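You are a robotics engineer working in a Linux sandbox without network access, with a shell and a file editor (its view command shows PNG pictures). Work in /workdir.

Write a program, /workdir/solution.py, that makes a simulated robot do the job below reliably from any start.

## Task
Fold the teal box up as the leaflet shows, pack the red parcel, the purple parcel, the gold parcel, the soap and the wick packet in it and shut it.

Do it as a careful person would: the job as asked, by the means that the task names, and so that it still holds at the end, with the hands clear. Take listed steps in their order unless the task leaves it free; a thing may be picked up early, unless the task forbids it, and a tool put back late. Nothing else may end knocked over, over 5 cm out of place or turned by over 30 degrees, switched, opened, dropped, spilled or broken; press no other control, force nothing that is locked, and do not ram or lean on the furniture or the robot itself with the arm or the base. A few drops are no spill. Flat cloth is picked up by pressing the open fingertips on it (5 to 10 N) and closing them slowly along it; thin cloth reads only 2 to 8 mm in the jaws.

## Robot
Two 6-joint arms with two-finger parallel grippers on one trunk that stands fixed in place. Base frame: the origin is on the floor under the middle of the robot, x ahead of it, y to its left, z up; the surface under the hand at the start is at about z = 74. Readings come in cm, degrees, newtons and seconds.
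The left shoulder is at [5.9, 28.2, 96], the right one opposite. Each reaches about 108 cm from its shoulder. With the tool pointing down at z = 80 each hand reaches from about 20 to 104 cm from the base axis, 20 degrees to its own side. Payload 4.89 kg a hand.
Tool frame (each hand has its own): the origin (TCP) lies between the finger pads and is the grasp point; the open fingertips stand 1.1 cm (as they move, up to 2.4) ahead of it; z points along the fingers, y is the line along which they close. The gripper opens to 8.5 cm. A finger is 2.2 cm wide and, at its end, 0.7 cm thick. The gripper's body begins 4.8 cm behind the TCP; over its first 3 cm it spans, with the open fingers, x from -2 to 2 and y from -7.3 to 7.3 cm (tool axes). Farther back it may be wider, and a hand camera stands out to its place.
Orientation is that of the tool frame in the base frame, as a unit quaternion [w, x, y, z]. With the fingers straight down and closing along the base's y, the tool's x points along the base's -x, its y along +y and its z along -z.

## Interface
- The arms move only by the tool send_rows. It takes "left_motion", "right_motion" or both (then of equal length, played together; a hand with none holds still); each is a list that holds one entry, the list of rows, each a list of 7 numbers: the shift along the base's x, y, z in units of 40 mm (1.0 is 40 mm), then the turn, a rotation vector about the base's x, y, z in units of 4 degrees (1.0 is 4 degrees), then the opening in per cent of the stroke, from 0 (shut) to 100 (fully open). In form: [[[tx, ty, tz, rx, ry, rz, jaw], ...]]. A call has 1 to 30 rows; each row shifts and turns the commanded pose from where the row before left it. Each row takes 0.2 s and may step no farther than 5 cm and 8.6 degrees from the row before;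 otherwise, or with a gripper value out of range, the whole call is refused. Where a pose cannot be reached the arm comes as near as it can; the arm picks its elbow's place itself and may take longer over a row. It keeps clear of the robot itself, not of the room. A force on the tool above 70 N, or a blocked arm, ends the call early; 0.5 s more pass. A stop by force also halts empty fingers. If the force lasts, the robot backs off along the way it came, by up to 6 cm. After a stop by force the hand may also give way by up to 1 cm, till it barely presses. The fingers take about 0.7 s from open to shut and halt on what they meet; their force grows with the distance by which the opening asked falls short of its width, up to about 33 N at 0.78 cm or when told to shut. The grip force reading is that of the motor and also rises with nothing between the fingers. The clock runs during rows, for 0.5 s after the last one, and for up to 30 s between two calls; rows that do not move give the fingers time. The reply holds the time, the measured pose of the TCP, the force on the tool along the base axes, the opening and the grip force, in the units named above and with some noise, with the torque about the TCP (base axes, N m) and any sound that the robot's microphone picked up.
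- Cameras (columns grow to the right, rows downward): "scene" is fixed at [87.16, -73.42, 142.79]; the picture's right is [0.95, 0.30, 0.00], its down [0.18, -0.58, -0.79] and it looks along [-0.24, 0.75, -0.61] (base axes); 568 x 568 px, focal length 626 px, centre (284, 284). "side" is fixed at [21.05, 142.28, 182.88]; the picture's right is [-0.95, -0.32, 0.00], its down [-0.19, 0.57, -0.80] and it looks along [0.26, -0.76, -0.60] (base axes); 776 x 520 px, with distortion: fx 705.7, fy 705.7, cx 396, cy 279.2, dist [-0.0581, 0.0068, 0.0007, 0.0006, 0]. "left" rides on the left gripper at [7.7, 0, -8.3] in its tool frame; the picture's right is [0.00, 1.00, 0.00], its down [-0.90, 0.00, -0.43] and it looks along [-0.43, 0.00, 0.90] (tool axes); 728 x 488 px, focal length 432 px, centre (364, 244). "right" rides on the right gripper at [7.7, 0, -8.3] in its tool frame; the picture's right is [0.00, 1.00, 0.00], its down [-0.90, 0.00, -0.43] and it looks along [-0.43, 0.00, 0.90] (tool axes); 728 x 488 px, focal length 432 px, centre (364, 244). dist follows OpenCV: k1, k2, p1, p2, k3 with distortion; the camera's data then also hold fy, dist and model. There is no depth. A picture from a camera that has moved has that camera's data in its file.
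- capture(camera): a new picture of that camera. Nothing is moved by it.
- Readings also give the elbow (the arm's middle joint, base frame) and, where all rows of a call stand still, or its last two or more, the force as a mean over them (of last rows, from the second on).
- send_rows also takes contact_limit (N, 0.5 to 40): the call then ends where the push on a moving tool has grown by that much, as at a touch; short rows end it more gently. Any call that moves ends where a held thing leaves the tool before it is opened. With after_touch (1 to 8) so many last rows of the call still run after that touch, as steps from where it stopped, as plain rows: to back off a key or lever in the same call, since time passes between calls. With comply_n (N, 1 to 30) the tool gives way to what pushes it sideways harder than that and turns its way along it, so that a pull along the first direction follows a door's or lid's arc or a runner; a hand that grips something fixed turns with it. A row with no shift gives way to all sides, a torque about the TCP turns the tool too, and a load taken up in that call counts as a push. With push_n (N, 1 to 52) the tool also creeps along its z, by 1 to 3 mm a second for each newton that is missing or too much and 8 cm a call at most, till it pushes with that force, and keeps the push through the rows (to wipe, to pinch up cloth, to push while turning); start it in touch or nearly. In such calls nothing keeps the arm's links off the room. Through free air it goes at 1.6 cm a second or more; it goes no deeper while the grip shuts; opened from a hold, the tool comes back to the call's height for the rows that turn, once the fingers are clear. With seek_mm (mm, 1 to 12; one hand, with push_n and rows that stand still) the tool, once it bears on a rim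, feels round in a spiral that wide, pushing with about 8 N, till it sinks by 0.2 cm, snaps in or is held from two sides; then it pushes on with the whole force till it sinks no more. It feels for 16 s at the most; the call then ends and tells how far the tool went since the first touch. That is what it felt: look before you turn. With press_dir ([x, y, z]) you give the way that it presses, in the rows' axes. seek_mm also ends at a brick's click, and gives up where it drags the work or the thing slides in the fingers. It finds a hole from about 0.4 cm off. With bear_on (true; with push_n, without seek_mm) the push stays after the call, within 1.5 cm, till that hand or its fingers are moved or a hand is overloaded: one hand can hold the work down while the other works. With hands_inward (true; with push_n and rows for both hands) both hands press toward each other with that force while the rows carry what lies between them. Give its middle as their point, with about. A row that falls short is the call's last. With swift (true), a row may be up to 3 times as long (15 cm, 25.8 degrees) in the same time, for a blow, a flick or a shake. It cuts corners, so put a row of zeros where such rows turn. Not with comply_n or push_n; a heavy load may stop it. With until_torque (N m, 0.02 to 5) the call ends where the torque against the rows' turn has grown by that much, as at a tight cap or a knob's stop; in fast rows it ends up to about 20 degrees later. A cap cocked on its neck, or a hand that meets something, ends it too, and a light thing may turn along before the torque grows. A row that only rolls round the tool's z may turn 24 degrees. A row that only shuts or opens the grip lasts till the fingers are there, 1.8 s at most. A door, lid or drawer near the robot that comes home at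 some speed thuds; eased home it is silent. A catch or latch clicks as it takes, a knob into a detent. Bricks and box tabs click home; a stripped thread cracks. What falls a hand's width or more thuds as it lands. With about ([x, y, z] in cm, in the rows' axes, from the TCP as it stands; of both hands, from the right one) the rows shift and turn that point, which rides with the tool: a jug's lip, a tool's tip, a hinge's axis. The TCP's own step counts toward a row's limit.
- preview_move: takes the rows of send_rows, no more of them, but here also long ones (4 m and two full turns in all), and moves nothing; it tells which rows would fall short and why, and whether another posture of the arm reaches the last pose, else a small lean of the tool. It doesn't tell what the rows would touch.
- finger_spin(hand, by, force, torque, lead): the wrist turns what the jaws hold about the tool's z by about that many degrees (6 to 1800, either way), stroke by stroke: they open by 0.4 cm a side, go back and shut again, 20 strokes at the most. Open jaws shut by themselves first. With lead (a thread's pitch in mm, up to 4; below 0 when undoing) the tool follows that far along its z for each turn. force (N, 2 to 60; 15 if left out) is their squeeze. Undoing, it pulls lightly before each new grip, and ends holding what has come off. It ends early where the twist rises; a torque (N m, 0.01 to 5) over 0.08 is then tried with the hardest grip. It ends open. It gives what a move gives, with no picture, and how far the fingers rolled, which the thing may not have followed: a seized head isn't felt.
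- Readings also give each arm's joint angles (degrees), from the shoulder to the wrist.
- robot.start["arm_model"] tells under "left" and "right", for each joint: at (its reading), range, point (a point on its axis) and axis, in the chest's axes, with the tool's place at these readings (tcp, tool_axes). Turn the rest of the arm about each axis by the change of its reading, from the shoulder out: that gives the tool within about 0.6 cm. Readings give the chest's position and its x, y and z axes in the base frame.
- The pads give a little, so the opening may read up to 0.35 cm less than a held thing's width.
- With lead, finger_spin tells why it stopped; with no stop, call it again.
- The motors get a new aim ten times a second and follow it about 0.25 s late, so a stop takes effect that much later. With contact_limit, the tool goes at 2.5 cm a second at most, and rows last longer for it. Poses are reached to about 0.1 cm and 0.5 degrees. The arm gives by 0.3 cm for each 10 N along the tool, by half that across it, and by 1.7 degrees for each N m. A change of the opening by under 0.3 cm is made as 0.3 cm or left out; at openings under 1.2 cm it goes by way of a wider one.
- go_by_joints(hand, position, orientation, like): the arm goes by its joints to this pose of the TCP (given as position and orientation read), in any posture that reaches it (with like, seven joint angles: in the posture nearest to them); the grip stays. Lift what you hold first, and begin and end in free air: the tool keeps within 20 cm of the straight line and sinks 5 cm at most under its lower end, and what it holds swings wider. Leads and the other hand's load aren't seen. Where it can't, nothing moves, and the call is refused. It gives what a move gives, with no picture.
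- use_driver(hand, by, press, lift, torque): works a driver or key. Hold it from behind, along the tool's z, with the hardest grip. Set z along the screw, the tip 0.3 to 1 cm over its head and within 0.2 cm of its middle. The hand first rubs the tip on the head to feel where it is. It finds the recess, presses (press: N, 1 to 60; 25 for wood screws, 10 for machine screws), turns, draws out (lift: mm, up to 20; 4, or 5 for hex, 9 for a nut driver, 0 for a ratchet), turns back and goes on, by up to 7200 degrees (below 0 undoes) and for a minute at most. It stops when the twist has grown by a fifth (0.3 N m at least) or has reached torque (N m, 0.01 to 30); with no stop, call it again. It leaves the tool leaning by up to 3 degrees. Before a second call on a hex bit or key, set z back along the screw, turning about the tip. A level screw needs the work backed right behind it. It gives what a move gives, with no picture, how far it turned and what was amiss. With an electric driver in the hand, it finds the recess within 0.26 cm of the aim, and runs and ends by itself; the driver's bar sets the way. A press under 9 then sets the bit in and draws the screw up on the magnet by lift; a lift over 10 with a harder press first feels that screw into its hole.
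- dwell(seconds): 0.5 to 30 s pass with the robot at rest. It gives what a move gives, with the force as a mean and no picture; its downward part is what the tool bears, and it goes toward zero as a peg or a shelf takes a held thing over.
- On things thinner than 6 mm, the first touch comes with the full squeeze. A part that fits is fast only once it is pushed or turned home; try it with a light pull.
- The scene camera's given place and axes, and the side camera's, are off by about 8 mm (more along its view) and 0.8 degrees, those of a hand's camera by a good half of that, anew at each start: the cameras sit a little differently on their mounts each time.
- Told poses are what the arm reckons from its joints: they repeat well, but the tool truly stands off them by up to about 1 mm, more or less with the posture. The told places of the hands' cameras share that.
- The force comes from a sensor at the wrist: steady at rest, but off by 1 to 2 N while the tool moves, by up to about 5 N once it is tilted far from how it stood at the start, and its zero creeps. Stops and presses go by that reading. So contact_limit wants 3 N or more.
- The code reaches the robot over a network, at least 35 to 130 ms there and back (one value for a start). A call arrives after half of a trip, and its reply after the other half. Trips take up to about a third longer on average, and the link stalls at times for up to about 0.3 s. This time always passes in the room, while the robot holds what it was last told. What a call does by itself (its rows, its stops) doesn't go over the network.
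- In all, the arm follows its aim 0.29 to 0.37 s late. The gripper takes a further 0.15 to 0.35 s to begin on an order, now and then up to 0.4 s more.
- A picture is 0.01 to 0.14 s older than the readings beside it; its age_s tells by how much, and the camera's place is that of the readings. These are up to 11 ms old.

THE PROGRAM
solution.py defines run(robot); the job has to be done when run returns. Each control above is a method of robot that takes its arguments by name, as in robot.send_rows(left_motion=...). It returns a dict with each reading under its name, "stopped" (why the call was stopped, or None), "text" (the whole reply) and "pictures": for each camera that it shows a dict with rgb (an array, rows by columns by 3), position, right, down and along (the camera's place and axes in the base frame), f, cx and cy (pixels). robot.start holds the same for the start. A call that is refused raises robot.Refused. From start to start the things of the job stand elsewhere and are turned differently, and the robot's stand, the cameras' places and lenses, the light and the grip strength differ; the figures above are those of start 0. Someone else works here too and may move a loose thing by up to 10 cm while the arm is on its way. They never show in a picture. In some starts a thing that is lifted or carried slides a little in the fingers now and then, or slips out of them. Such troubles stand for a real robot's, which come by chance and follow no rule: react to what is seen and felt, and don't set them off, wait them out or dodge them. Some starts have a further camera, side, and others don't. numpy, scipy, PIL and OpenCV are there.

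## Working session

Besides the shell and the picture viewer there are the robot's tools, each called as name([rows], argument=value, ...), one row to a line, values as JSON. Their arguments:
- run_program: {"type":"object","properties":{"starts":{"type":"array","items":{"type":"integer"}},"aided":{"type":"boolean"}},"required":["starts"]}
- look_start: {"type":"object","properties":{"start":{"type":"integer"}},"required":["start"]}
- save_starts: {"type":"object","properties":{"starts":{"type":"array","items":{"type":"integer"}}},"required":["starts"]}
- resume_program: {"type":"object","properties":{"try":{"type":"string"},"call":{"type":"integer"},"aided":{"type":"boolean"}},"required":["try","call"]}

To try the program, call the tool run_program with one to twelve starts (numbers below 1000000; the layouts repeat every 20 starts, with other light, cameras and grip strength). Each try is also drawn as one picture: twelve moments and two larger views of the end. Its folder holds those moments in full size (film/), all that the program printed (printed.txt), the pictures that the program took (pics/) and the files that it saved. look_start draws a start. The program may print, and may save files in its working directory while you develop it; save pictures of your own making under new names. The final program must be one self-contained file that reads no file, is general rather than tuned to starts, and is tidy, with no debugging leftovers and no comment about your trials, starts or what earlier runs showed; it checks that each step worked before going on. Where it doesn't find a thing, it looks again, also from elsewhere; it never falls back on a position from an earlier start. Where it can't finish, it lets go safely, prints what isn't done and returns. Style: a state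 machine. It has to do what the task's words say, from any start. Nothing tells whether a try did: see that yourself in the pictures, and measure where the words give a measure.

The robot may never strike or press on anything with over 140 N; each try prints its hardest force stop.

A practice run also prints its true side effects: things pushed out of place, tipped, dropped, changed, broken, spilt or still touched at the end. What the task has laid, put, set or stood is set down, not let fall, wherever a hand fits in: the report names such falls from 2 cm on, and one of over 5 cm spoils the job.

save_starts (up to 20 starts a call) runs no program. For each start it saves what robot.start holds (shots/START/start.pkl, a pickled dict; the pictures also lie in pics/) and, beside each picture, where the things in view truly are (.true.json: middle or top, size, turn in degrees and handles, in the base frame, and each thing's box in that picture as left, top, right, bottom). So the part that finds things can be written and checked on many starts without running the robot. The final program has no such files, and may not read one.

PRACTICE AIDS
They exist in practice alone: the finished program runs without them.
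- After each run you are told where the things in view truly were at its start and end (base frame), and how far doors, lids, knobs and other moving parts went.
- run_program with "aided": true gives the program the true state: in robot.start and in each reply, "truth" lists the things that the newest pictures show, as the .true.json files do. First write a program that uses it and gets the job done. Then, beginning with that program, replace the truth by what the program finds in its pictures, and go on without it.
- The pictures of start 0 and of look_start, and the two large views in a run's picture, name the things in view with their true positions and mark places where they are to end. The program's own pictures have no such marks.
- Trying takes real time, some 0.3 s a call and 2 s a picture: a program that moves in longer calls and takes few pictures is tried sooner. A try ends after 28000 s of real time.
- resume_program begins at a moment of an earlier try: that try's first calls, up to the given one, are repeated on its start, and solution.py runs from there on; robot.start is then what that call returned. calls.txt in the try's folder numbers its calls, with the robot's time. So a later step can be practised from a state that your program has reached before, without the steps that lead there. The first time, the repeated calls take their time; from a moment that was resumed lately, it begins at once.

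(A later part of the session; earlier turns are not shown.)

```bash
cd /workdir && cat src/h_job.py
```

```text
# ---------------------------------------------------------------------- the job

LEFT_PRESS, RIGHT_PRESS, LID_PRESS = down(0, 35, -90), down(90, 15, 90), down(0, 35, 90)
SEATING, TUCKING = down(0, 20, -90), down(0, 35, 0)

# Where a hand's camera looks from: a first place and turn, and a second in case that fails.
FRONT_VIEW = RIGHT, [(0, -19, 28, down(90)), (-6, -24, 44, down(70))]
SIDE_VIEW = RIGHT, [(-29, -8, 28, TUCKING), (-26, -22, 34, down(35, 30, 35))]
BACK_VIEW = LEFT, [(0, 23, 28, down(-90)), (-6, 30, 44, down(-70))]
LID_VIEW = LEFT, [(0, 42, 30, down(-90)), (-6, 46, 46, down(-70))]
WALL_TOP = vec(0, -9.9, 5.3)


def mirrored(*lines):
    return [((sign * u0, v0), (sign * u1, v1)) for (u0, v0), (u1, v1) in lines for sign in (1, -1)]


# What each half of the job needs: poses within reach, lines free for the fingers (some only
# once the items are packed), and spots over the table.
FRONT_STAGE = {
    'reach': [(RIGHT, (19, -3.5, 4), down()), (RIGHT, (17.5, -13, 4), down()),
              (LEFT, (0, 1, 0), LEFT_PRESS), (LEFT, (-3.5, -9, 6), SEATING)],
    'room': [*mirrored(((18.8, -6), (18.8, -1)), ((17, -12), (17, -14))), ((0, -22.2), (5, -22.2))],
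    'late room': [],
    'support': [(0, 1), (-3.5, -10)]}
BACK_STAGE = {
    'reach': [(LEFT, (17.5, 13, 4), down()), (LEFT, (17.7, 26, 4), down()), (LEFT, (0, 40, 4), down(-90)),
              (LEFT, (-7, -2, 6), down()), (LEFT, (10.5, -1, 14), STRADDLING),
              (RIGHT, (0, 24, 0), LID_PRESS), (RIGHT, (7, -2, 6), down()), (RIGHT, (4.5, 6, 6), down()),
              (RIGHT, (-17, -3, 14), TUCKING)],
    'room': [*mirrored(((17, 12), (17, 14)), ((13.5, -10), (13.5, 10)), ((0, -12.5), (12, -12.5))),
             ((-2.5, 40.2), (2.5, 40.2))],
    'late room': mirrored(((18.2, 22), (18.2, 28))),
    'support': [(0, 24), (-7, -4), (-7, 6)]}


class Job(Hands):
    """The states of the job: each does one step, checks it, and names the next."""

    def __init__(self, robot):
        super().__init__(robot)
        self.waiting, self.room, self.seen = list(self.items), None, None

    # Looking

    def look(self, view, *folds, earlier=()):
        """Find the box anew and measure those folds."""
        hand, cameras = view
        known, pictures = dict(self.box.values), list(earlier)
        for *camera, turn in cameras:
            with contextlib.suppress(OutOfReach):
                self.fly({hand: raised(self.view(hand, vec(*camera), turn), self.box.surface())})
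            self.seen = self.picture(hand)
            pictures.append(self.seen)
            for moved in (False, True):
                self.box.values = dict(known)
                if moved:
                    self.box.search(pictures, 14, 36)
                for name in folds:
                    self.box.scan(pictures, name)
                if self.box.fit(pictures, folds) > 0.6:
                    self.arms.frame = self.box.frame()
                    self.check_holds()
                    return [self.box.values[name] for name in folds]
        self.box.values = known
        raise Trouble('the box does not look as it should')

    def spot_item(self, item, pictures, misfit, level=0, within=math.inf):
        """Take the item's place from its best sighting, if that is good enough."""
        sightings = [sighting for picture in pictures for sighting in item.sightings(picture, level)
                     if item.place is None or np.linalg.norm(sighting[1] - item.place) < within]
        best = min(sightings, key=lambda sighting: sighting[0], default=None)
        if best is None or best[0] > misfit:
            return False
        _, item.place, item.yaw = best
        return True

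    def look_round(self, items, pictures):
        """Look over the table, from one place after another, till all these items are found."""
        missing = [item for item in items if not self.spot_item(item, pictures, 0.2)]
        for u, v, yaw in ((6, 24, 0), (-18, 40, 0), (6, 46, 20), (-18, 14, -20)):
            if missing:
                self.fly({LEFT: self.view(LEFT, vec(u, v + 14, 42), down(-yaw)),
                          RIGHT: self.view(RIGHT, vec(u, -v + 4, 42), down(yaw))})
                pictures += [self.picture(hand) for hand in HANDS]
                missing = [item for item in missing if not self.spot_item(item, pictures[-2:], 0.2)]
        for item in missing:
            if not self.spot_item(item, pictures, 0.45):
                raise Trouble('the %s is not to be seen' % item.name)

    def take_hold(self, hand, spot, turn, stages):
        """Hold the box down at that spot, after sliding it to where the coming stages have reach and room."""
        if self.holds(hand, spot):
            return
        looking = {LEFT: FRONT_VIEW, RIGHT: BACK_VIEW}[hand]
        self.park(hand)
        self.look(looking)
        for least_gain in (0.3, 1.0, 1.0):
            shift = self.room.best_shift(self.box, self.waiting, stages, least_gain)
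            if np.linalg.norm(shift) < 1.2:
                break
            self.drag(hand, vec(0, 5, CARD), {LEFT: LEFT_PRESS, RIGHT: RIGHT_PRESS}[hand],
                      self.arms.frame.axes.T @ shift, 10)
            self.box.values.update(x=self.box.values['x'] + shift[0], y=self.box.values['y'] + shift[1])
            self.arms.frame = self.box.frame()
            self.look(looking)
        self.hold(hand, spot, turn)

    def fold_ears(self, view, end, top, least):
        """Turn in both ears of one end, till they are seen to rest at the least angle."""
        for attempt in range(4):
            self.look(view)
            ears = {side: '%s %s ear' % (side, end) for side in SIDES}
            angles = {side: self.box.ear_angle(self.seen, ear) for side, ear in ears.items()}
            if min(angles.values()) >= least:
                return
            for side, ear in ears.items():
                if angles[side] < least:
                    self.fold_ear(view[0], SIDES[side], {'front': -1, 'back': 1}[end], top + 3 * attempt)
                    self.box.values[ear] = 90
        raise Trouble('a %s ear does not stay in' % end)

    # States

    def survey(self):
        """Find the blank, the items and the free table, and learn from the blank how the cameras sit."""
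        def pictures_from(left, right):
            self.fly({LEFT: self.view(LEFT, *left), RIGHT: self.view(RIGHT, *right)})
            return [self.picture(hand) for hand in HANDS]

        mounts = list(self.mounts.values())
        self.arms.frame = Frame((0, 0, TABLE), 0)
        pictures = pictures_from(*((vec(55, y, 50), down(0, 15, 180)) for y in (22, -22)))
        self.box = Box(68, 0)
        self.box.search(pictures, 36, 60)
        self.box.fit(pictures, (), mounts)
        self.arms.frame = self.box.frame()
        pictures += pictures_from((vec(-2, 48, 45), down(-90, 15, 90)), (vec(-2, -36, 45), down(90, 15, -90)))
        pictures += pictures_from((vec(-16, 30, 30), down()), (vec(-16, -12, 30), down()))
        if self.box.fit(pictures, (), mounts) < 0.8:
            raise Trouble('the flat box is not to be seen')
        self.arms.frame = self.box.frame()
        self.look_round(self.items, pictures)
        self.room = Room(pictures, self.box, self.items)
        return self.fold_sides

    def hold_front_stage(self):
        self.take_hold(LEFT, vec(0, 1, CARD), LEFT_PRESS, (FRONT_STAGE, BACK_STAGE))

    def fold_sides(self):
        """Both sides must stand by themselves, or the front wall would miss their ears."""
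        self.hold_front_stage()
        for _ in range(4):
            angles = dict(zip(SIDES, self.look(FRONT_VIEW, 'far side', 'near side')))
            low = [side for side in SIDES if angles[side] < 79]
            if not low:
                return self.fold_front_ears
            for side in low:
                self.fold_short(RIGHT, side + ' side', -3.5, down(), Y, 162 if angles[side] > 60 else 157, 11, 2.95, 0.9)
                self.box.values.update({side + ' side': 87, side + ' front ear': -17, side + ' back ear': -17})
        raise Trouble('a side does not stay up')

    def fold_front_ears(self):
        self.hold_front_stage()
        self.fold_ears(FRONT_VIEW, 'front', 155, 77)
        return self.fold_front_wall

    def fold_front_wall(self):
        """Raise the front wall and roll the inner wall over the ears till its tabs click into the floor."""
        arms = self.arms
        self.hold_front_stage()
        self.raise_long(RIGHT, vec(2.5, FRONT_HINGE, 0), -Y, FRONT_LENGTH, 0, down(90), 1.0)
        turn = down(90, 5, 90)
        upright = [at(vec(3, FRONT_HINGE - 10.2 * c - 1.2, 10.2 * s - 1), turn)
                   for c, s in map(cos_sin, (60, 70, 80, 90, 95))]
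        arms.move(RIGHT, *upright, step=0.8, wait=0.4)
        arms.move(RIGHT, *(on_inner_wall(3, slope, np.interp(slope, [-10, 65], [3.1, 4.0]), turn)
                           for slope in (70, 60, 45, 30, 15, 0, -10)), step=0.5, wait=0.4)

        self.holding[LEFT] = None
        arms.travel({LEFT: [arms.aim(LEFT, vec(0, 1, 5)), at((-3.5, -1, 10), LEFT_PRESS),
                            on_inner_wall(-3.5, 0, 3.0, LEFT_PRESS, 2)]}, step=2)
        arms.move(LEFT, on_inner_wall(-3.5, -18, 3.0, LEFT_PRESS), step=0.5, wait=0.4)

        def backing(u, radius, gap):
            return on_panel('front', u, radius, {'front': 90}, down(90, 10, 90), gap)

        arms.travel({RIGHT: [arms.aim(RIGHT, vec(0, -0.5, 2.5)), backing(3, 8, 2), backing(-3.5, 3.3, 2)]}, step=1.5)
        arms.move(RIGHT, backing(-3.5, 3.3, 0), step=0.5, wait=0.4)
        arms.move(LEFT, *(on_inner_wall(-3.5, slope, radius, LEFT_PRESS) for slope, radius in
                          ((-30, 3.5), (-45, 3.9), (-55, 4.2), (-65, 4.3))), step=0.4, wait=0.4)
        arms.clicks = 0
        for v, z, give in ((3.0, 0.85, 0), (2.0, 1.15, 0.6), (1.0, 1.45, 1.0), (0.35, 1.45, 1.3)):
            arms.go({LEFT: [at((-3.5, FRONT_HINGE + v, z), LEFT_PRESS)], RIGHT: [backing(-3.5, 3.3, -give)]},
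                    step=0.2, wait=0.4)
        arms.travel({LEFT: [on_inner_wall(-3.5, -90, 3.0, LEFT_PRESS, 3)], RIGHT: [backing(-3.5, 3.3, 3)]}, step=0.4)
        self.box.values.update(front=90, top=90, inner=90)
        return self.seat_front_wall

    def seat_front_wall(self):
        self.look(FRONT_VIEW)
        self.fly({LEFT: at((-3.5, FRONT_HINGE + 1, 7), SEATING), RIGHT: at((-4, -26, 18), down(90))})
        self.arms.move(LEFT, at((-3.5, FRONT_HINGE + 1, 4.1), SEATING), step=0.3, wait=2)
        self.arms.travel({LEFT: [at((-3.5, FRONT_HINGE + 1, 8), SEATING)]}, step=2)
        if self.arms.clicks < 2:
            raise Trouble('the tabs have not clicked home')
        return self.fold_back_ears

    def hold_back_stage(self):
        self.take_hold(RIGHT, vec(0, -3, CARD), RIGHT_PRESS, (BACK_STAGE,))

    def fold_back_ears(self):
        self.hold_back_stage()
        self.fold_ears(BACK_VIEW, 'back', 165, 90)
        return self.raise_back_wall

    def swing_back_wall(self, wait):
        """Stand the back wall up by the lid, and ease it back to where it stays by itself."""
        now, = self.look(LID_VIEW, 'back')
        length = LID_LENGTH + PANELS['flap'].length * (self.box.values['flap'] < 45)
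        self.raise_long(LEFT, PANELS['back'].point(0, 0), Y, length, now, down(-90), 1.5)
        path = [on_panel('lid', 0, length - inset, lid_folds(back, 12), down(-90, lean, -90))
                for back, inset, lean in ((50, 6.8, 25), (70, 8, 15), (85, 9, 10), (90, 9, 10))]
        self.arms.move(LEFT, *path, step=1.2, wait=wait)
        low = on_panel('lid', 0, length - 5.5, lid_folds(28, 5), down(-90, 25, -90), 1)
        self.arms.travel({LEFT: [*path[::-1], low, shifted(low, vec(0, 5, 4))]}, step=1.5)
        self.box.values['back'] = 36
        if self.look(LID_VIEW, 'back')[0] < 22:
            raise Trouble('the back wall has not come up')

    def raise_back_wall(self):
        self.hold_back_stage()
        self.swing_back_wall(1)
        return self.lay_lid_open

    def lay_lid_open(self):
        """The back wall sags till the lid is shut; laid flat, the lid is out of the way of the packing."""
        self.hold_back_stage()
        self.press(LEFT, vec(0, 25, CARD), down(0, 10, 90), 8, guard=12)
        self.arms.move(LEFT, self.arms.aim(LEFT), wait=5)
        self.box.values['back'] = 0
        self.arms.travel({LEFT: [self.arms.aim(LEFT, Z * 12)]}, step=2)
        if self.look(LID_VIEW, 'back')[0] > 15:
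            raise Trouble('the lid does not stay open')
        return self.pack

    def pack(self):
        """Put the next item in its slot.  After a mishap, the ones packed before it are looked at again."""
        item = self.waiting[0]
        hand = LEFT if self.arms.frame.from_base(item.place)[1] > 12 else RIGHT
        self.park(OTHER[hand])
        self.close_in(hand, item)
        if not self.in_slot(item):
            rest, self.waiting = self.waiting, [item, *(other for other in self.items if other is not item)]
            self.carry(hand, item)
            self.waiting = rest
        self.waiting.pop(0)
        return self.pack if self.waiting else self.fold_lid_edges

    def grip_turn(self, item):
        return down(wrap(item.yaw - self.arms.frame.yaw + 90 * item.by_ends, 180))

    def item_top(self, item):
        return self.arms.frame.from_base(item.place) + Z * item.size[2]

    def in_slot(self, item):
        off = np.linalg.norm((self.item_top(item) - item.slot)[:2])
        return item.laid and off < 0.8 and abs(self.grip_turn(item)[0, 0]) < 0.15

    def close_in(self, hand, item):
        """Bring the open fingers over the item, with a look at each stage, since it may have been moved."""
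        distance = 16
        for _ in range(10):
            top, turn = self.item_top(item), self.grip_turn(item)
            self.fly({hand: self.hover(hand, top, turn, distance, item.grip + 2)})
            if not self.spot_item(item, [self.picture(hand)], 0.3, within=14):
                if distance > 16:
                    self.look_round([item], [])
                distance = 16 if distance != 16 else 30
            elif self.in_slot(item) or distance == 4 and np.linalg.norm(self.item_top(item) - top) < 1.0:
                return
            else:
                distance = 4 if distance <= 16 else 16
        raise Trouble('the %s is not found at rest' % item.name)

    def carry(self, hand, item):
        """Take the item, set it down in its slot and see that it lies there."""
        arms, turn, origin = self.arms, self.grip_turn(item), self.arms.frame.from_base(item.place)
        gripping = at(self.item_top(item) - Z * GRIP_DEPTH, turn, Z * tip_length(item.grip), item.grip + 2)
        arms.travel({hand: [shifted(gripping, Z * 2.6)]})
        if arms.move(hand, gripping, contact_limit=4):
            raise Trouble('the fingers met something beside the %s' % item.name)
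        item.laid = False
        arms.move(hand, (*gripping[:2], item.grip), wait=0.8)
        if not arms.grips(hand):
            raise Trouble('the fingers missed the %s' % item.name)
        placing = down(-90 if turn[1, 0] > 0 else 90)
        if not self.set_down(hand, item, item.slot, placing):
            self.set_down(hand, item, origin, turn)
            raise Trouble('something lies in the slot of the %s' % item.name)
        item.laid = True
        self.open_fingers(hand)
        self.fly({hand: self.hover(hand, item.slot, placing, 20, arms.openings[hand])})
        if not (self.spot_item(item, [self.picture(hand)], 0.3, CARD, within=5) and self.in_slot(item)):
            raise Trouble('the %s does not lie in its slot' % item.name)

    def fold_lid_edges(self):
        """Fold wings and flap.  The near wing is left springy: its rub on the side wall keeps the lid shut."""
        self.park(LEFT)
        self.look(FRONT_VIEW)
        self.hold(RIGHT, vec(0, 24, CARD), LID_PRESS, guard=7)
        self.box.values.update(back=0, lid=0)
        creases = {'far wing': (26, down(), -Y, 172, 6, 101, 90), 'near wing': (26, down(), -Y, 90, 0.4, 41, 28),
                   'flap': (0, down(-90), X, 175, 8, 103, 96)}
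        for _ in range(4):
            angles = dict(zip(creases, self.look(LID_VIEW, *creases)))
            low = [name for name in creases if angles[name] < creases[name][-1]]
            if not low:
                return self.bring_lid_up
            for name in low:
                spot, turn, along, top, wait, rest, _ = creases[name]
                self.fold_short(LEFT, name, spot, turn, along, top, wait, 2.6, 0.8)
                self.box.values[name] = rest
        raise Trouble('the flap or a wing does not keep its crease')

    def hold_front_wall(self):
        if not self.holds(RIGHT, WALL_TOP):
            self.look(FRONT_VIEW)
            self.hold(RIGHT, WALL_TOP, down(90, 8, 90), 12)

    def bring_lid_up(self):
        self.park(LEFT)
        self.hold_front_wall()
        self.swing_back_wall(3)
        return self.shut_lid

    def shut_lid(self):
        """The left hand brings the lid down by its far edge while the right one tucks the springy wing in."""
        arms = self.arms
        self.hold_front_wall()
        turn = straddle_turn(28)
        behind = straddling(25, 0, 18, 13.2, turn, 1.5)
        self.fly({LEFT: shifted(behind, vec(0, 4, 4))})
        arms.move(LEFT, behind, *(straddling(back, lid, radius, 13.2, turn) for back, lid, radius in (
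            (35, 0, 17), (50, 8, 16.5), (70, 12, 16), (85, 15, 14.5), (90, 20, 14), (90, 28, 14))), step=1.2)
        arms.move(LEFT, straddling(90, 28, 14, 11.98, turn), step=0.5, wait=5)
        self.box.values.update(back=90, lid=28)
        self.look(FRONT_VIEW)
        if abs(sum(self.look(SIDE_VIEW, 'back', 'lid', earlier=[self.seen])) - 118) > 10:
            raise Trouble('the lid has not come along')
        arms.move(LEFT, straddling(90, 28, 14, 11.98, turn), step=0.5)

        def on_wing(lid, wing):
            clear_of_left_elbow = down(0, 35, np.clip(arms.frame.origin[1] - 2 * arms.frame.yaw - 4, 0, 35))
            return on_panel('near wing', 29.5, 3.0, lid_folds(90, lid, wing), clear_of_left_elbow)

        arms.travel({RIGHT: [shifted(on_wing(28, 10), vec(-3.5, 0, 1)), on_wing(28, 10)]}, step=3)
        arms.move(RIGHT, *(on_wing(28, wing) for wing in (25, 40, 55, 70, 85, 95, 108)), step=0.5, wait=0.4)
        for lid in (36, 44, 52):
            arms.go({LEFT: [straddling(90, lid, 13.5, 11.98, straddle_turn(lid))], RIGHT: [on_wing(lid, 108)]},
                    step=0.5, wait=0.4)
        arms.travel({RIGHT: [arms.aim(RIGHT, vec(-3, 0, 0)), at((-18, -20, 20), down())]}, step=2)

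        def on_lid(u, lid, gap=0):
            return on_panel('lid', u, 14, lid_folds(90, lid), down(-90, 25, -90), gap)

        arms.move(LEFT, straddling(90, 53, 13.5, 13, straddle_turn(52)), straddling(90, 55, 14, 12.5, on_lid(0, 0)[1]),
                  on_lid(5, 58), on_lid(0, 60), step=0.7)
        arms.move(LEFT, *(on_lid(0, lid) for lid in (70, 80, 85, 92)), step=0.5, wait=5)
        arms.travel({LEFT: [on_lid(0, 90, 3)]}, step=0.5)
        self.box.values.update({'back': 90, 'lid': 90, 'near wing': 90})
        self.park(LEFT)
        self.look(FRONT_VIEW, 'lid', 'near wing')
        lid, wing = self.look(SIDE_VIEW, 'lid', 'near wing', earlier=[self.seen])
        if self.box.values['back'] + lid < 177 or wing < 80:
            raise Trouble('the lid does not stay shut')
        self.park(RIGHT)
        return None

    def let_go(self):
        """Set down whatever is held, and lift both hands off."""
        for hand in HANDS:
            self.arms.settle(hand)
            self.holding[hand] = None
            if self.arms.grips(hand):
                self.arms.move(hand, self.arms.aim(hand, -Z * self.arms.position(hand)[2]), contact_limit=4)
                self.open_fingers(hand)
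        self.arms.travel({hand: [self.arms.aim(hand, Z * 6)] for hand in HANDS}, step=1.5)
```

```bash
cd /workdir && cat src/b_blank.py src/f_paths.py src/g_hands.py
```

```text
# -------------------------------------------------------------------- the blank

CARD = 0.28
SIDES = {'far': 1, 'near': -1}


class Panel:
    """A stiff part of the blank, as it lies flat: it leaves its hinge along `out`."""

    def __init__(self, parent, out, hinge, outline):
        self.parent, self.outline = parent, np.array(outline, float)
        self.out = vec(*out, 0)
        self.hinge = self.out * hinge + Z * CARD / 2
        self.length = max(self.outline @ out) - hinge

    def point(self, along, radius):
        """A point of the outer face: its u or v along the hinge, and its distance from the hinge."""
        return self.hinge * (1, 1, 0) + self.out * radius + np.abs(np.cross(self.out, Z)) * along


def both_halves(half):
    return half + [(-u, v) for u, v in reversed(half)]


def blank_panels():
    panels = {
        'floor': Panel(None, (0, 1), 0, both_halves([(12.2, -10.15), (12.2, 10.16)])),
        'front': Panel('floor', (0, -1), 10.15, both_halves([(12.3, -10.15), (12.3, -15.05)])),
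        'top': Panel('front', (0, -1), 15.05, both_halves([(11.9, -15.05), (11.9, -15.76)])),
        'inner': Panel('top', (0, -1), 15.76, both_halves(
            [(11.9, -15.76), (11.6, -20.47), (8.5, -20.47), (8.3, -20.82), (5.3, -20.82), (5.1, -20.47)])),
        'back': Panel('floor', (0, 1), 10.16, both_halves([(12.15, 10.16), (12.15, 15.04)])),
        'lid': Panel('back', (0, 1), 15.04, both_halves([(11.84, 15.04), (11.84, 34.3)])),
        'flap': Panel('lid', (0, 1), 34.3, both_halves([(11.3, 34.3), (10.2, 38.42)])),
    }
    for name, sign in SIDES.items():
        def half(*outline):
            return [(sign * u, v) for u, v in outline]
        side = name + ' side'
        panels[side] = Panel('floor', (sign, 0), 12.2,
                             half((12.2, -9.75), (17.05, -9.75), (17.05, 9.75), (12.2, 9.75)))
        panels[name + ' front ear'] = Panel(side, (0, -1), 9.75, half(
            (12.45, -9.75), (16.9, -9.75), (16.9, -14.1), (15.85, -15.85), (12.45, -15.85)))
        panels[name + ' back ear'] = Panel(side, (0, 1), 9.75, half(
            (12.45, 9.75), (16.9, 9.75), (16.9, 13.7), (15.9, 15.45), (12.45, 15.45)))
        panels[name + ' wing'] = Panel('lid', (sign, 0), 11.84, half(
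            (11.84, 15.7), (13.0, 15.95), (14.0, 16.9), (15.0, 18.3), (15.9, 20.2), (15.9, 32.05), (11.84, 33.65)))
    return panels


PANELS = blank_panels()


def panel_poses(folds):
    """Turn and shift of each panel for the fold angles {panel: angle}."""
    poses = {None: (np.eye(3), np.zeros(3))}
    for name, panel in PANELS.items():
        turn, shift = poses[panel.parent]
        if folds.get(name):
            fold = rot(np.cross(panel.out, Z), folds[name])
            turn, shift = turn @ fold, shift + turn @ (panel.hinge - fold @ panel.hinge)
        poses[name] = turn, shift
    return poses


# ------------------------------------------------------ where the fingers touch

FRONT_HINGE = -10.15
LID_LENGTH = 24.25
FRONT_LENGTH = 10.3
STRADDLE, STRADDLING = 4.2, down(0, 25, -90)


def on_panel(name, along, radius, folds, turn, gap=0):
    """Shut fingers on the outer face of a panel."""
    fold, shift = panel_poses(folds)[name]
    return touching(fold @ PANELS[name].point(along, radius) + shift, -fold[:, 2], turn, gap)


def edge_at(hinge, out, length, angle):
    """The lower corner of the free edge of a panel that is raised by that angle."""
    c, s = cos_sin(angle)
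    return hinge + out * (length * c + CARD / 2 * s) + Z * (length * s + CARD / 2 * (1 - c))


def behind_edge(hinge, out, length, angle, turn, gap=0):
    """Shut, upright fingers with their side against a raised panel's edge."""
    edge = edge_at(hinge, out, length, angle)
    return at(edge + out * (1.1 + gap) - Z * min(1.4, edge[2] - 0.2), turn)


def on_ear(side, end, angle):
    """Shut fingers on the outer face of an ear; they rise as it folds, to keep its side wall upright."""
    c, s = cos_sin(angle)
    along, outward = vec(-side * s, end * c, 0), vec(side * c, end * s, 0)
    spot = vec(side * 12.25, end * 9.75, np.interp(angle, [15, 100], [0.9, 2.4])) + along * 4.2
    return at(spot + outward * (1.1 * abs(c) + 1.4 * abs(s) + CARD / 2), down())


def on_inner_wall(u, slope, radius, turn, gap=0):
    """Shut fingers on the inner wall, which leaves the top of the upright front wall at that slope."""
    c, s = cos_sin(slope)
    hinge = vec(u, FRONT_HINGE + np.interp(slope, [-90, 0, 90], [0.7, 0.5, 0]),
                np.interp(slope, [-90, 0, 90], [5.04, 5.2, 5.5]))
    return touching(hinge + vec(0, c, s) * radius, vec(0, -s, c), turn, CARD / 2 + gap)


def lid_folds(back, lid, wing=0):
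    return {'back': back, 'lid': lid, 'near wing': wing}


def straddle_turn(lid):
    """Tool turn that sets one open finger on the half-shut lid and the other beside its far edge."""
    fold, _ = panel_poses(lid_folds(90, lid))['lid']
    along, fingers = fold[:, 1], STRADDLING[:, 2]
    closing = 3.5 * X + 1.5 * fold[:, 2]
    closing = unit(closing - along * (closing @ fingers) / (along @ fingers))
    return np.column_stack([np.cross(closing, fingers), closing, fingers])


def straddling(back, lid, radius, u, turn, gap=0):
    """Open fingers astride the lid's far edge: one on its outer face, the other's inner side at u."""
    fold, shift = panel_poses(lid_folds(back, lid))['lid']
    hinge, along, outward = fold @ PANELS['lid'].point(0, 0) + shift, fold[:, 1], -fold[:, 2]
    upper, outer = (fingertip(STRADDLE, side * np.sign(turn[0, 1])) @ turn.T for side in (-1, 1))
    position = (hinge + outward * (gap - (upper @ outward).min()) + X * (u - outer[:, 0].min())
                + along * (radius - (upper @ along).mean()))
    return position, turn, STRADDLE


# ------------------------------------------------------------- what the hands do

CAMERA = vec(7.7, 0, -8.3)
DOWNWARD = [0, 0, -1]
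GRIP_DEPTH = 1.7
OTHER = {LEFT: RIGHT, RIGHT: LEFT}


def raised(waypoint, surface, least=8.5):
    """The waypoint, with the fingertips lifted to the least height and clear of the surface points."""
    tip = waypoint[0] + waypoint[1] @ TIP
    aside = np.linalg.norm(surface[:, :2] - tip[:2], axis=1)
    height = max(least, tip[2], np.max(surface[:, 2] + 3.4 - 2 * np.maximum(0, aside - 9)))
    return shifted(waypoint, Z * (height - tip[2]))


class Hands:
    """The moves that the steps are made of."""

    def __init__(self, robot):
        self.robot, self.arms = robot, Arms(robot)
        self.mounts = {hand: np.zeros(6) for hand in HANDS}
        self.box, self.items = Box(68, 0), packing_list()
        self.holding = dict.fromkeys(HANDS)

    def picture(self, hand):
        return Picture(self.robot.capture(camera=hand)['pictures'][hand], self.mounts[hand])

    def view(self, hand, camera, turn):
        """Waypoint with the camera at that place, or as near it as can see the same."""
        return self.arms.leaning(hand, at(camera, turn, CAMERA), CAMERA + Z * camera[2])

    def hover(self, hand, point, turn, distance, opening):
        return self.arms.leaning(hand, at(point, turn, Z * distance, opening), Z * distance)

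    def route(self, hand, *goals, least=8.5):
        """Waypoints that rise, pass round the other hand and by the goals, and come down to the last one."""
        start, held = self.arms.aim(hand), self.holding[OTHER[hand]]
        middle, (_, turn, opening) = (start[0] + goals[0][0]) / 2, goals[0]
        if held is not None and start[0][0] * goals[0][0][0] < -25:
            middle[:2] = 0, held[1] + (17 if hand == LEFT else -14)
            goals = (middle, turn, opening), *goals
        elif start[1][:, 0] @ turn[:, 0] < -0.4:
            goals = (middle, down(), opening), *goals
        surface = np.vstack([self.box.surface(), *(self.arms.frame.from_base(item.footprint()) + Z * item.size[2]
                                                   for item in self.items if item.place is not None)])
        return [raised(waypoint, surface, least) for waypoint in (start, *between(start, goals, 4, 7))] + [goals[-1]]

    def fly(self, goals):
        for hand in goals:
            self.release(hand)
        self.arms.travel({hand: self.route(hand, goal) for hand, goal in goals.items()})

    def land(self, hand, goal, guard=4.0):
        """Fly to the goal, feeling for anything in the way over the last part; give the force read in free air."""
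        self.fly({hand: shifted(goal, Z * guard)})
        free = self.arms.force(hand)
        if self.arms.move(hand, goal, contact_limit=6):
            raise Trouble('the %s hand met something on its way down' % hand)
        return free

    def park(self, *hands):
        spots = {LEFT: vec(-6, 46, 26), RIGHT: vec(-6, -30, 20)}
        self.fly({hand: at(spots[hand], down()) for hand in hands})

    def press(self, hand, spot, turn, force, guard=4.0, **options):
        """Set the shut fingers on a spot and press straight down."""
        free = self.land(hand, touching(spot, Z, turn, 0.5), guard)
        self.arms.move(hand, self.arms.aim(hand), wait=1.2, push_n=force, press_dir=DOWNWARD, **options)
        self.holding[hand] = spot
        return self.arms.force(hand) - free

    def hold(self, hand, spot, turn, force=30, guard=4.0):
        """Keep the box down on the table with one hand."""
        push = self.press(hand, spot, turn, force, guard, bear_on=True)
        self.arms.move(hand, self.arms.aim(hand, Arms.GIVE * push * (1, 1, 0)),
                       wait=0.8, push_n=force, press_dir=DOWNWARD, bear_on=True)
        if abs(self.arms.position(hand)[2] - touching(spot, Z, turn)[0][2]) > 0.6:
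            raise Trouble('the %s hand does not rest on the box' % hand)

    def holds(self, hand, spot):
        return self.holding[hand] is not None and np.allclose(self.holding[hand], spot)

    def check_holds(self):
        for hand, spot in self.holding.items():
            if spot is not None and np.linalg.norm(self.arms.tip(hand) - spot) > 3:
                raise Trouble('the box has moved under the %s hand' % hand)

    def drag(self, hand, spot, turn, shift, force):
        """Slide a thing over the table under the fingertips, which creep over it by a fifth of the way."""
        self.press(hand, spot, turn, force)
        self.arms.move(hand, self.arms.aim(hand, 1.2 * shift), step=0.5, push_n=force, press_dir=DOWNWARD)
        self.release(hand)

    def release(self, hand):
        if self.holding[hand] is not None:
            self.holding[hand] = None
            self.arms.travel({hand: [self.arms.aim(hand, Z * 3)]}, step=1.5)

    def pick_up_edge(self, hand, hinge, out, length, turn, along, rise, push):
        """Get a finger under the edge of a flat panel.

        One open finger pushes on the edge and lifts it by friction while the hand rolls, so that the
        other finger stays on the table and can slip under.  Gives that finger's turn, tool point and
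        place on the hinge, and the panel's length as felt.
        """
        opening, bias, frame = 2.5, 4, self.arms.frame
        half = opening / 2 + 0.7
        roll = math.degrees(math.asin(rise / (2 * half)))
        if cramp(hand, frame.to_base(hinge + out * length), frame.axes @ rot(np.cross(along, Z), roll) @ turn) > -1:
            along = -along
        face, side = -1.1 * np.sign(turn[:, 0] @ out), np.sign(turn[:, 1] @ along)
        lifter, prop = (vec(face, sign * side * half, tip_length(opening)) for sign in (1, -1))
        lifting = rot(np.cross(out, along), bias) @ turn

        def lifter_at(radius, height, share=0):
            return at(hinge + out * radius + along * half + Z * height,
                      rot(np.cross(along, Z), roll * share) @ lifting, lifter, opening)

        self.land(hand, lifter_at(length + 0.8, 0.7))
        if self.arms.move(hand, lifter_at(length + 0.8, -0.12), lifter_at(length - push, -0.12),
                          step=0.3, wait=0.4, contact_limit=35):
            raise Trouble('the %s hand is stuck at the edge of the card' % hand)
        felt = (self.arms.position(hand) + lifting @ lifter - hinge) @ out
        self.arms.move(hand, *(lifter_at(math.sqrt(felt ** 2 - (rise * share) ** 2) - push, rise * share, share)
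                               for share in (0.25, 0.5, 0.75, 1)), step=0.3, wait=0.4)
        propping = rot(np.cross(along, Z), roll) @ rot(np.cross(out, along), -bias / 2) @ turn
        under = hinge + out * (math.sqrt(felt ** 2 - rise ** 2) - push) - along * half + Z * 0.05
        self.arms.move(hand, at(under, propping, prop, opening), step=0.3, swing=3, wait=0.4)
        return (propping, prop, opening), hinge - along * half, felt

    def fold_short(self, hand, name, spot, turn, along, top, wait, radius, rise):
        """Raise a short panel from the table and bend it on to `top`, since it springs half way back."""
        panel, now = PANELS[name], self.box.values[name]
        hinge, out = panel.point(spot, 0), panel.out
        if now < 25:
            (propping, prop, opening), root, felt = self.pick_up_edge(
                hand, hinge, out, panel.length * cos_sin(now)[0], turn, along, rise, 0.4)
            felt /= cos_sin(now)[0]
            path = [at(edge_at(root, out, felt, angle) - Z * 0.9 - out * np.interp(angle, [30, 60], [0.4, 0]),
                       propping, prop, opening) for angle in (15, 20, 25, 30, 35, 40, 50)]
            now = 50
        else:
            now = min(now, 80)
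            self.land(hand, behind_edge(hinge, out, panel.length, now, turn, 1.2))
            path = []
        path += [behind_edge(hinge, out, panel.length, angle, turn) for angle in range(30, 91, 10) if angle > now]
        path += [on_panel(name, spot, np.interp(angle, [90, 130], [panel.length - 1.2, radius]), {name: angle}, turn)
                 for angle in [*range(100, round(top), 10), top] if angle > 90]
        self.arms.move(hand, *path, step=0.7, wait=wait)
        back = [on_panel(name, spot, radius + 0.5, {name: angle}, turn) for angle in (140, 120, 100) if angle < top]
        clear = behind_edge(hinge, out, panel.length, 70 if top > 120 else 35, turn)
        self.arms.travel({hand: [*back, clear, shifted(clear, Z * 4)]}, step=1.2)

    def raise_long(self, hand, hinge, out, length, now, turn, depth):
        """Raise the far edge of a long run of panels from where it is now to 50 degrees."""
        if now < 9:
            (turn, finger, opening), hinge, length = self.pick_up_edge(
                hand, hinge, out, length * cos_sin(now)[0], turn, X, 0.9, 0.3)
            length, first = length / cos_sin(now)[0], 0
        else:
            finger, opening, first = TIP - 1.1 * X * np.sign(turn[:, 0] @ out), 0, min(40, now - 4)
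        path = []
        for angle in (4, 6, 8, 11, 14, 17, 20, 25, 30, 35, 40, 50):
            edge = edge_at(hinge, out, length - 0.1, angle) - out * np.interp(angle, [15, 30], [0.3, 0])
            lean = rot(np.cross(Z, out), 25 if first else np.interp(angle, [5, 17.5], [0, 25]))
            if angle >= first and edge[2] > depth + 0.2:
                path.append(at(edge, lean @ turn, finger - Z * depth, opening))
        if first:
            self.land(hand, shifted(path[0], out * 2.5))
        self.arms.move(hand, *path, step=0.8)

    def fold_ear(self, hand, side, end, top):
        """Bend an ear in and on to `top`, since it springs back."""
        self.land(hand, on_ear(side, end, -55), guard=5)
        self.arms.move(hand, *(on_ear(side, end, angle) for angle in [*range(-40, top, 15), top]), step=1, wait=6.4)
        back = [on_ear(side, end, angle) for angle in (130, 110, 90, 70, 55)]
        self.arms.travel({hand: [*back, shifted(back[-1], Z * 4)]}, step=1.5)

    def set_down(self, hand, item, place, turn):
        """Carry the held item low to a place and lower it till it touches; tell whether it got all the way."""
        arms, tip = self.arms, Z * tip_length(item.grip)
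        start, held, opening = arms.aim(hand)
        rest = place + Z * (item.size[2] - GRIP_DEPTH)
        drawn_in = vec(min(start[0], 12), *start[1:]), held, opening
        item.place = None
        path = self.route(hand, drawn_in, at(rest + Z * 5.5, turn, tip, opening), least=4)
        item.place = arms.frame.to_base(start * (1, 1, 0))
        if not arms.travel({hand: path}, carrying=True):
            arms.move(hand, at(rest - Z * 0.5, turn, tip, opening), contact_limit=4, carrying=True)
        here = arms.position(hand) + turn @ tip
        item.place = arms.frame.to_base(here * (1, 1, 0))
        if not arms.grips(hand):
            raise Trouble('the %s has left the fingers' % item.name)
        return here[2] < rest[2] + 0.7

    def open_fingers(self, hand):
        """Let go of what rests on something, and rise clear of it."""
        self.arms.move(hand, (*self.arms.aim(hand)[:2], min(STROKE, self.arms.openings[hand] + 1.0)), wait=0.6)
        self.arms.travel({hand: [self.arms.aim(hand, Z * 5)]})
```

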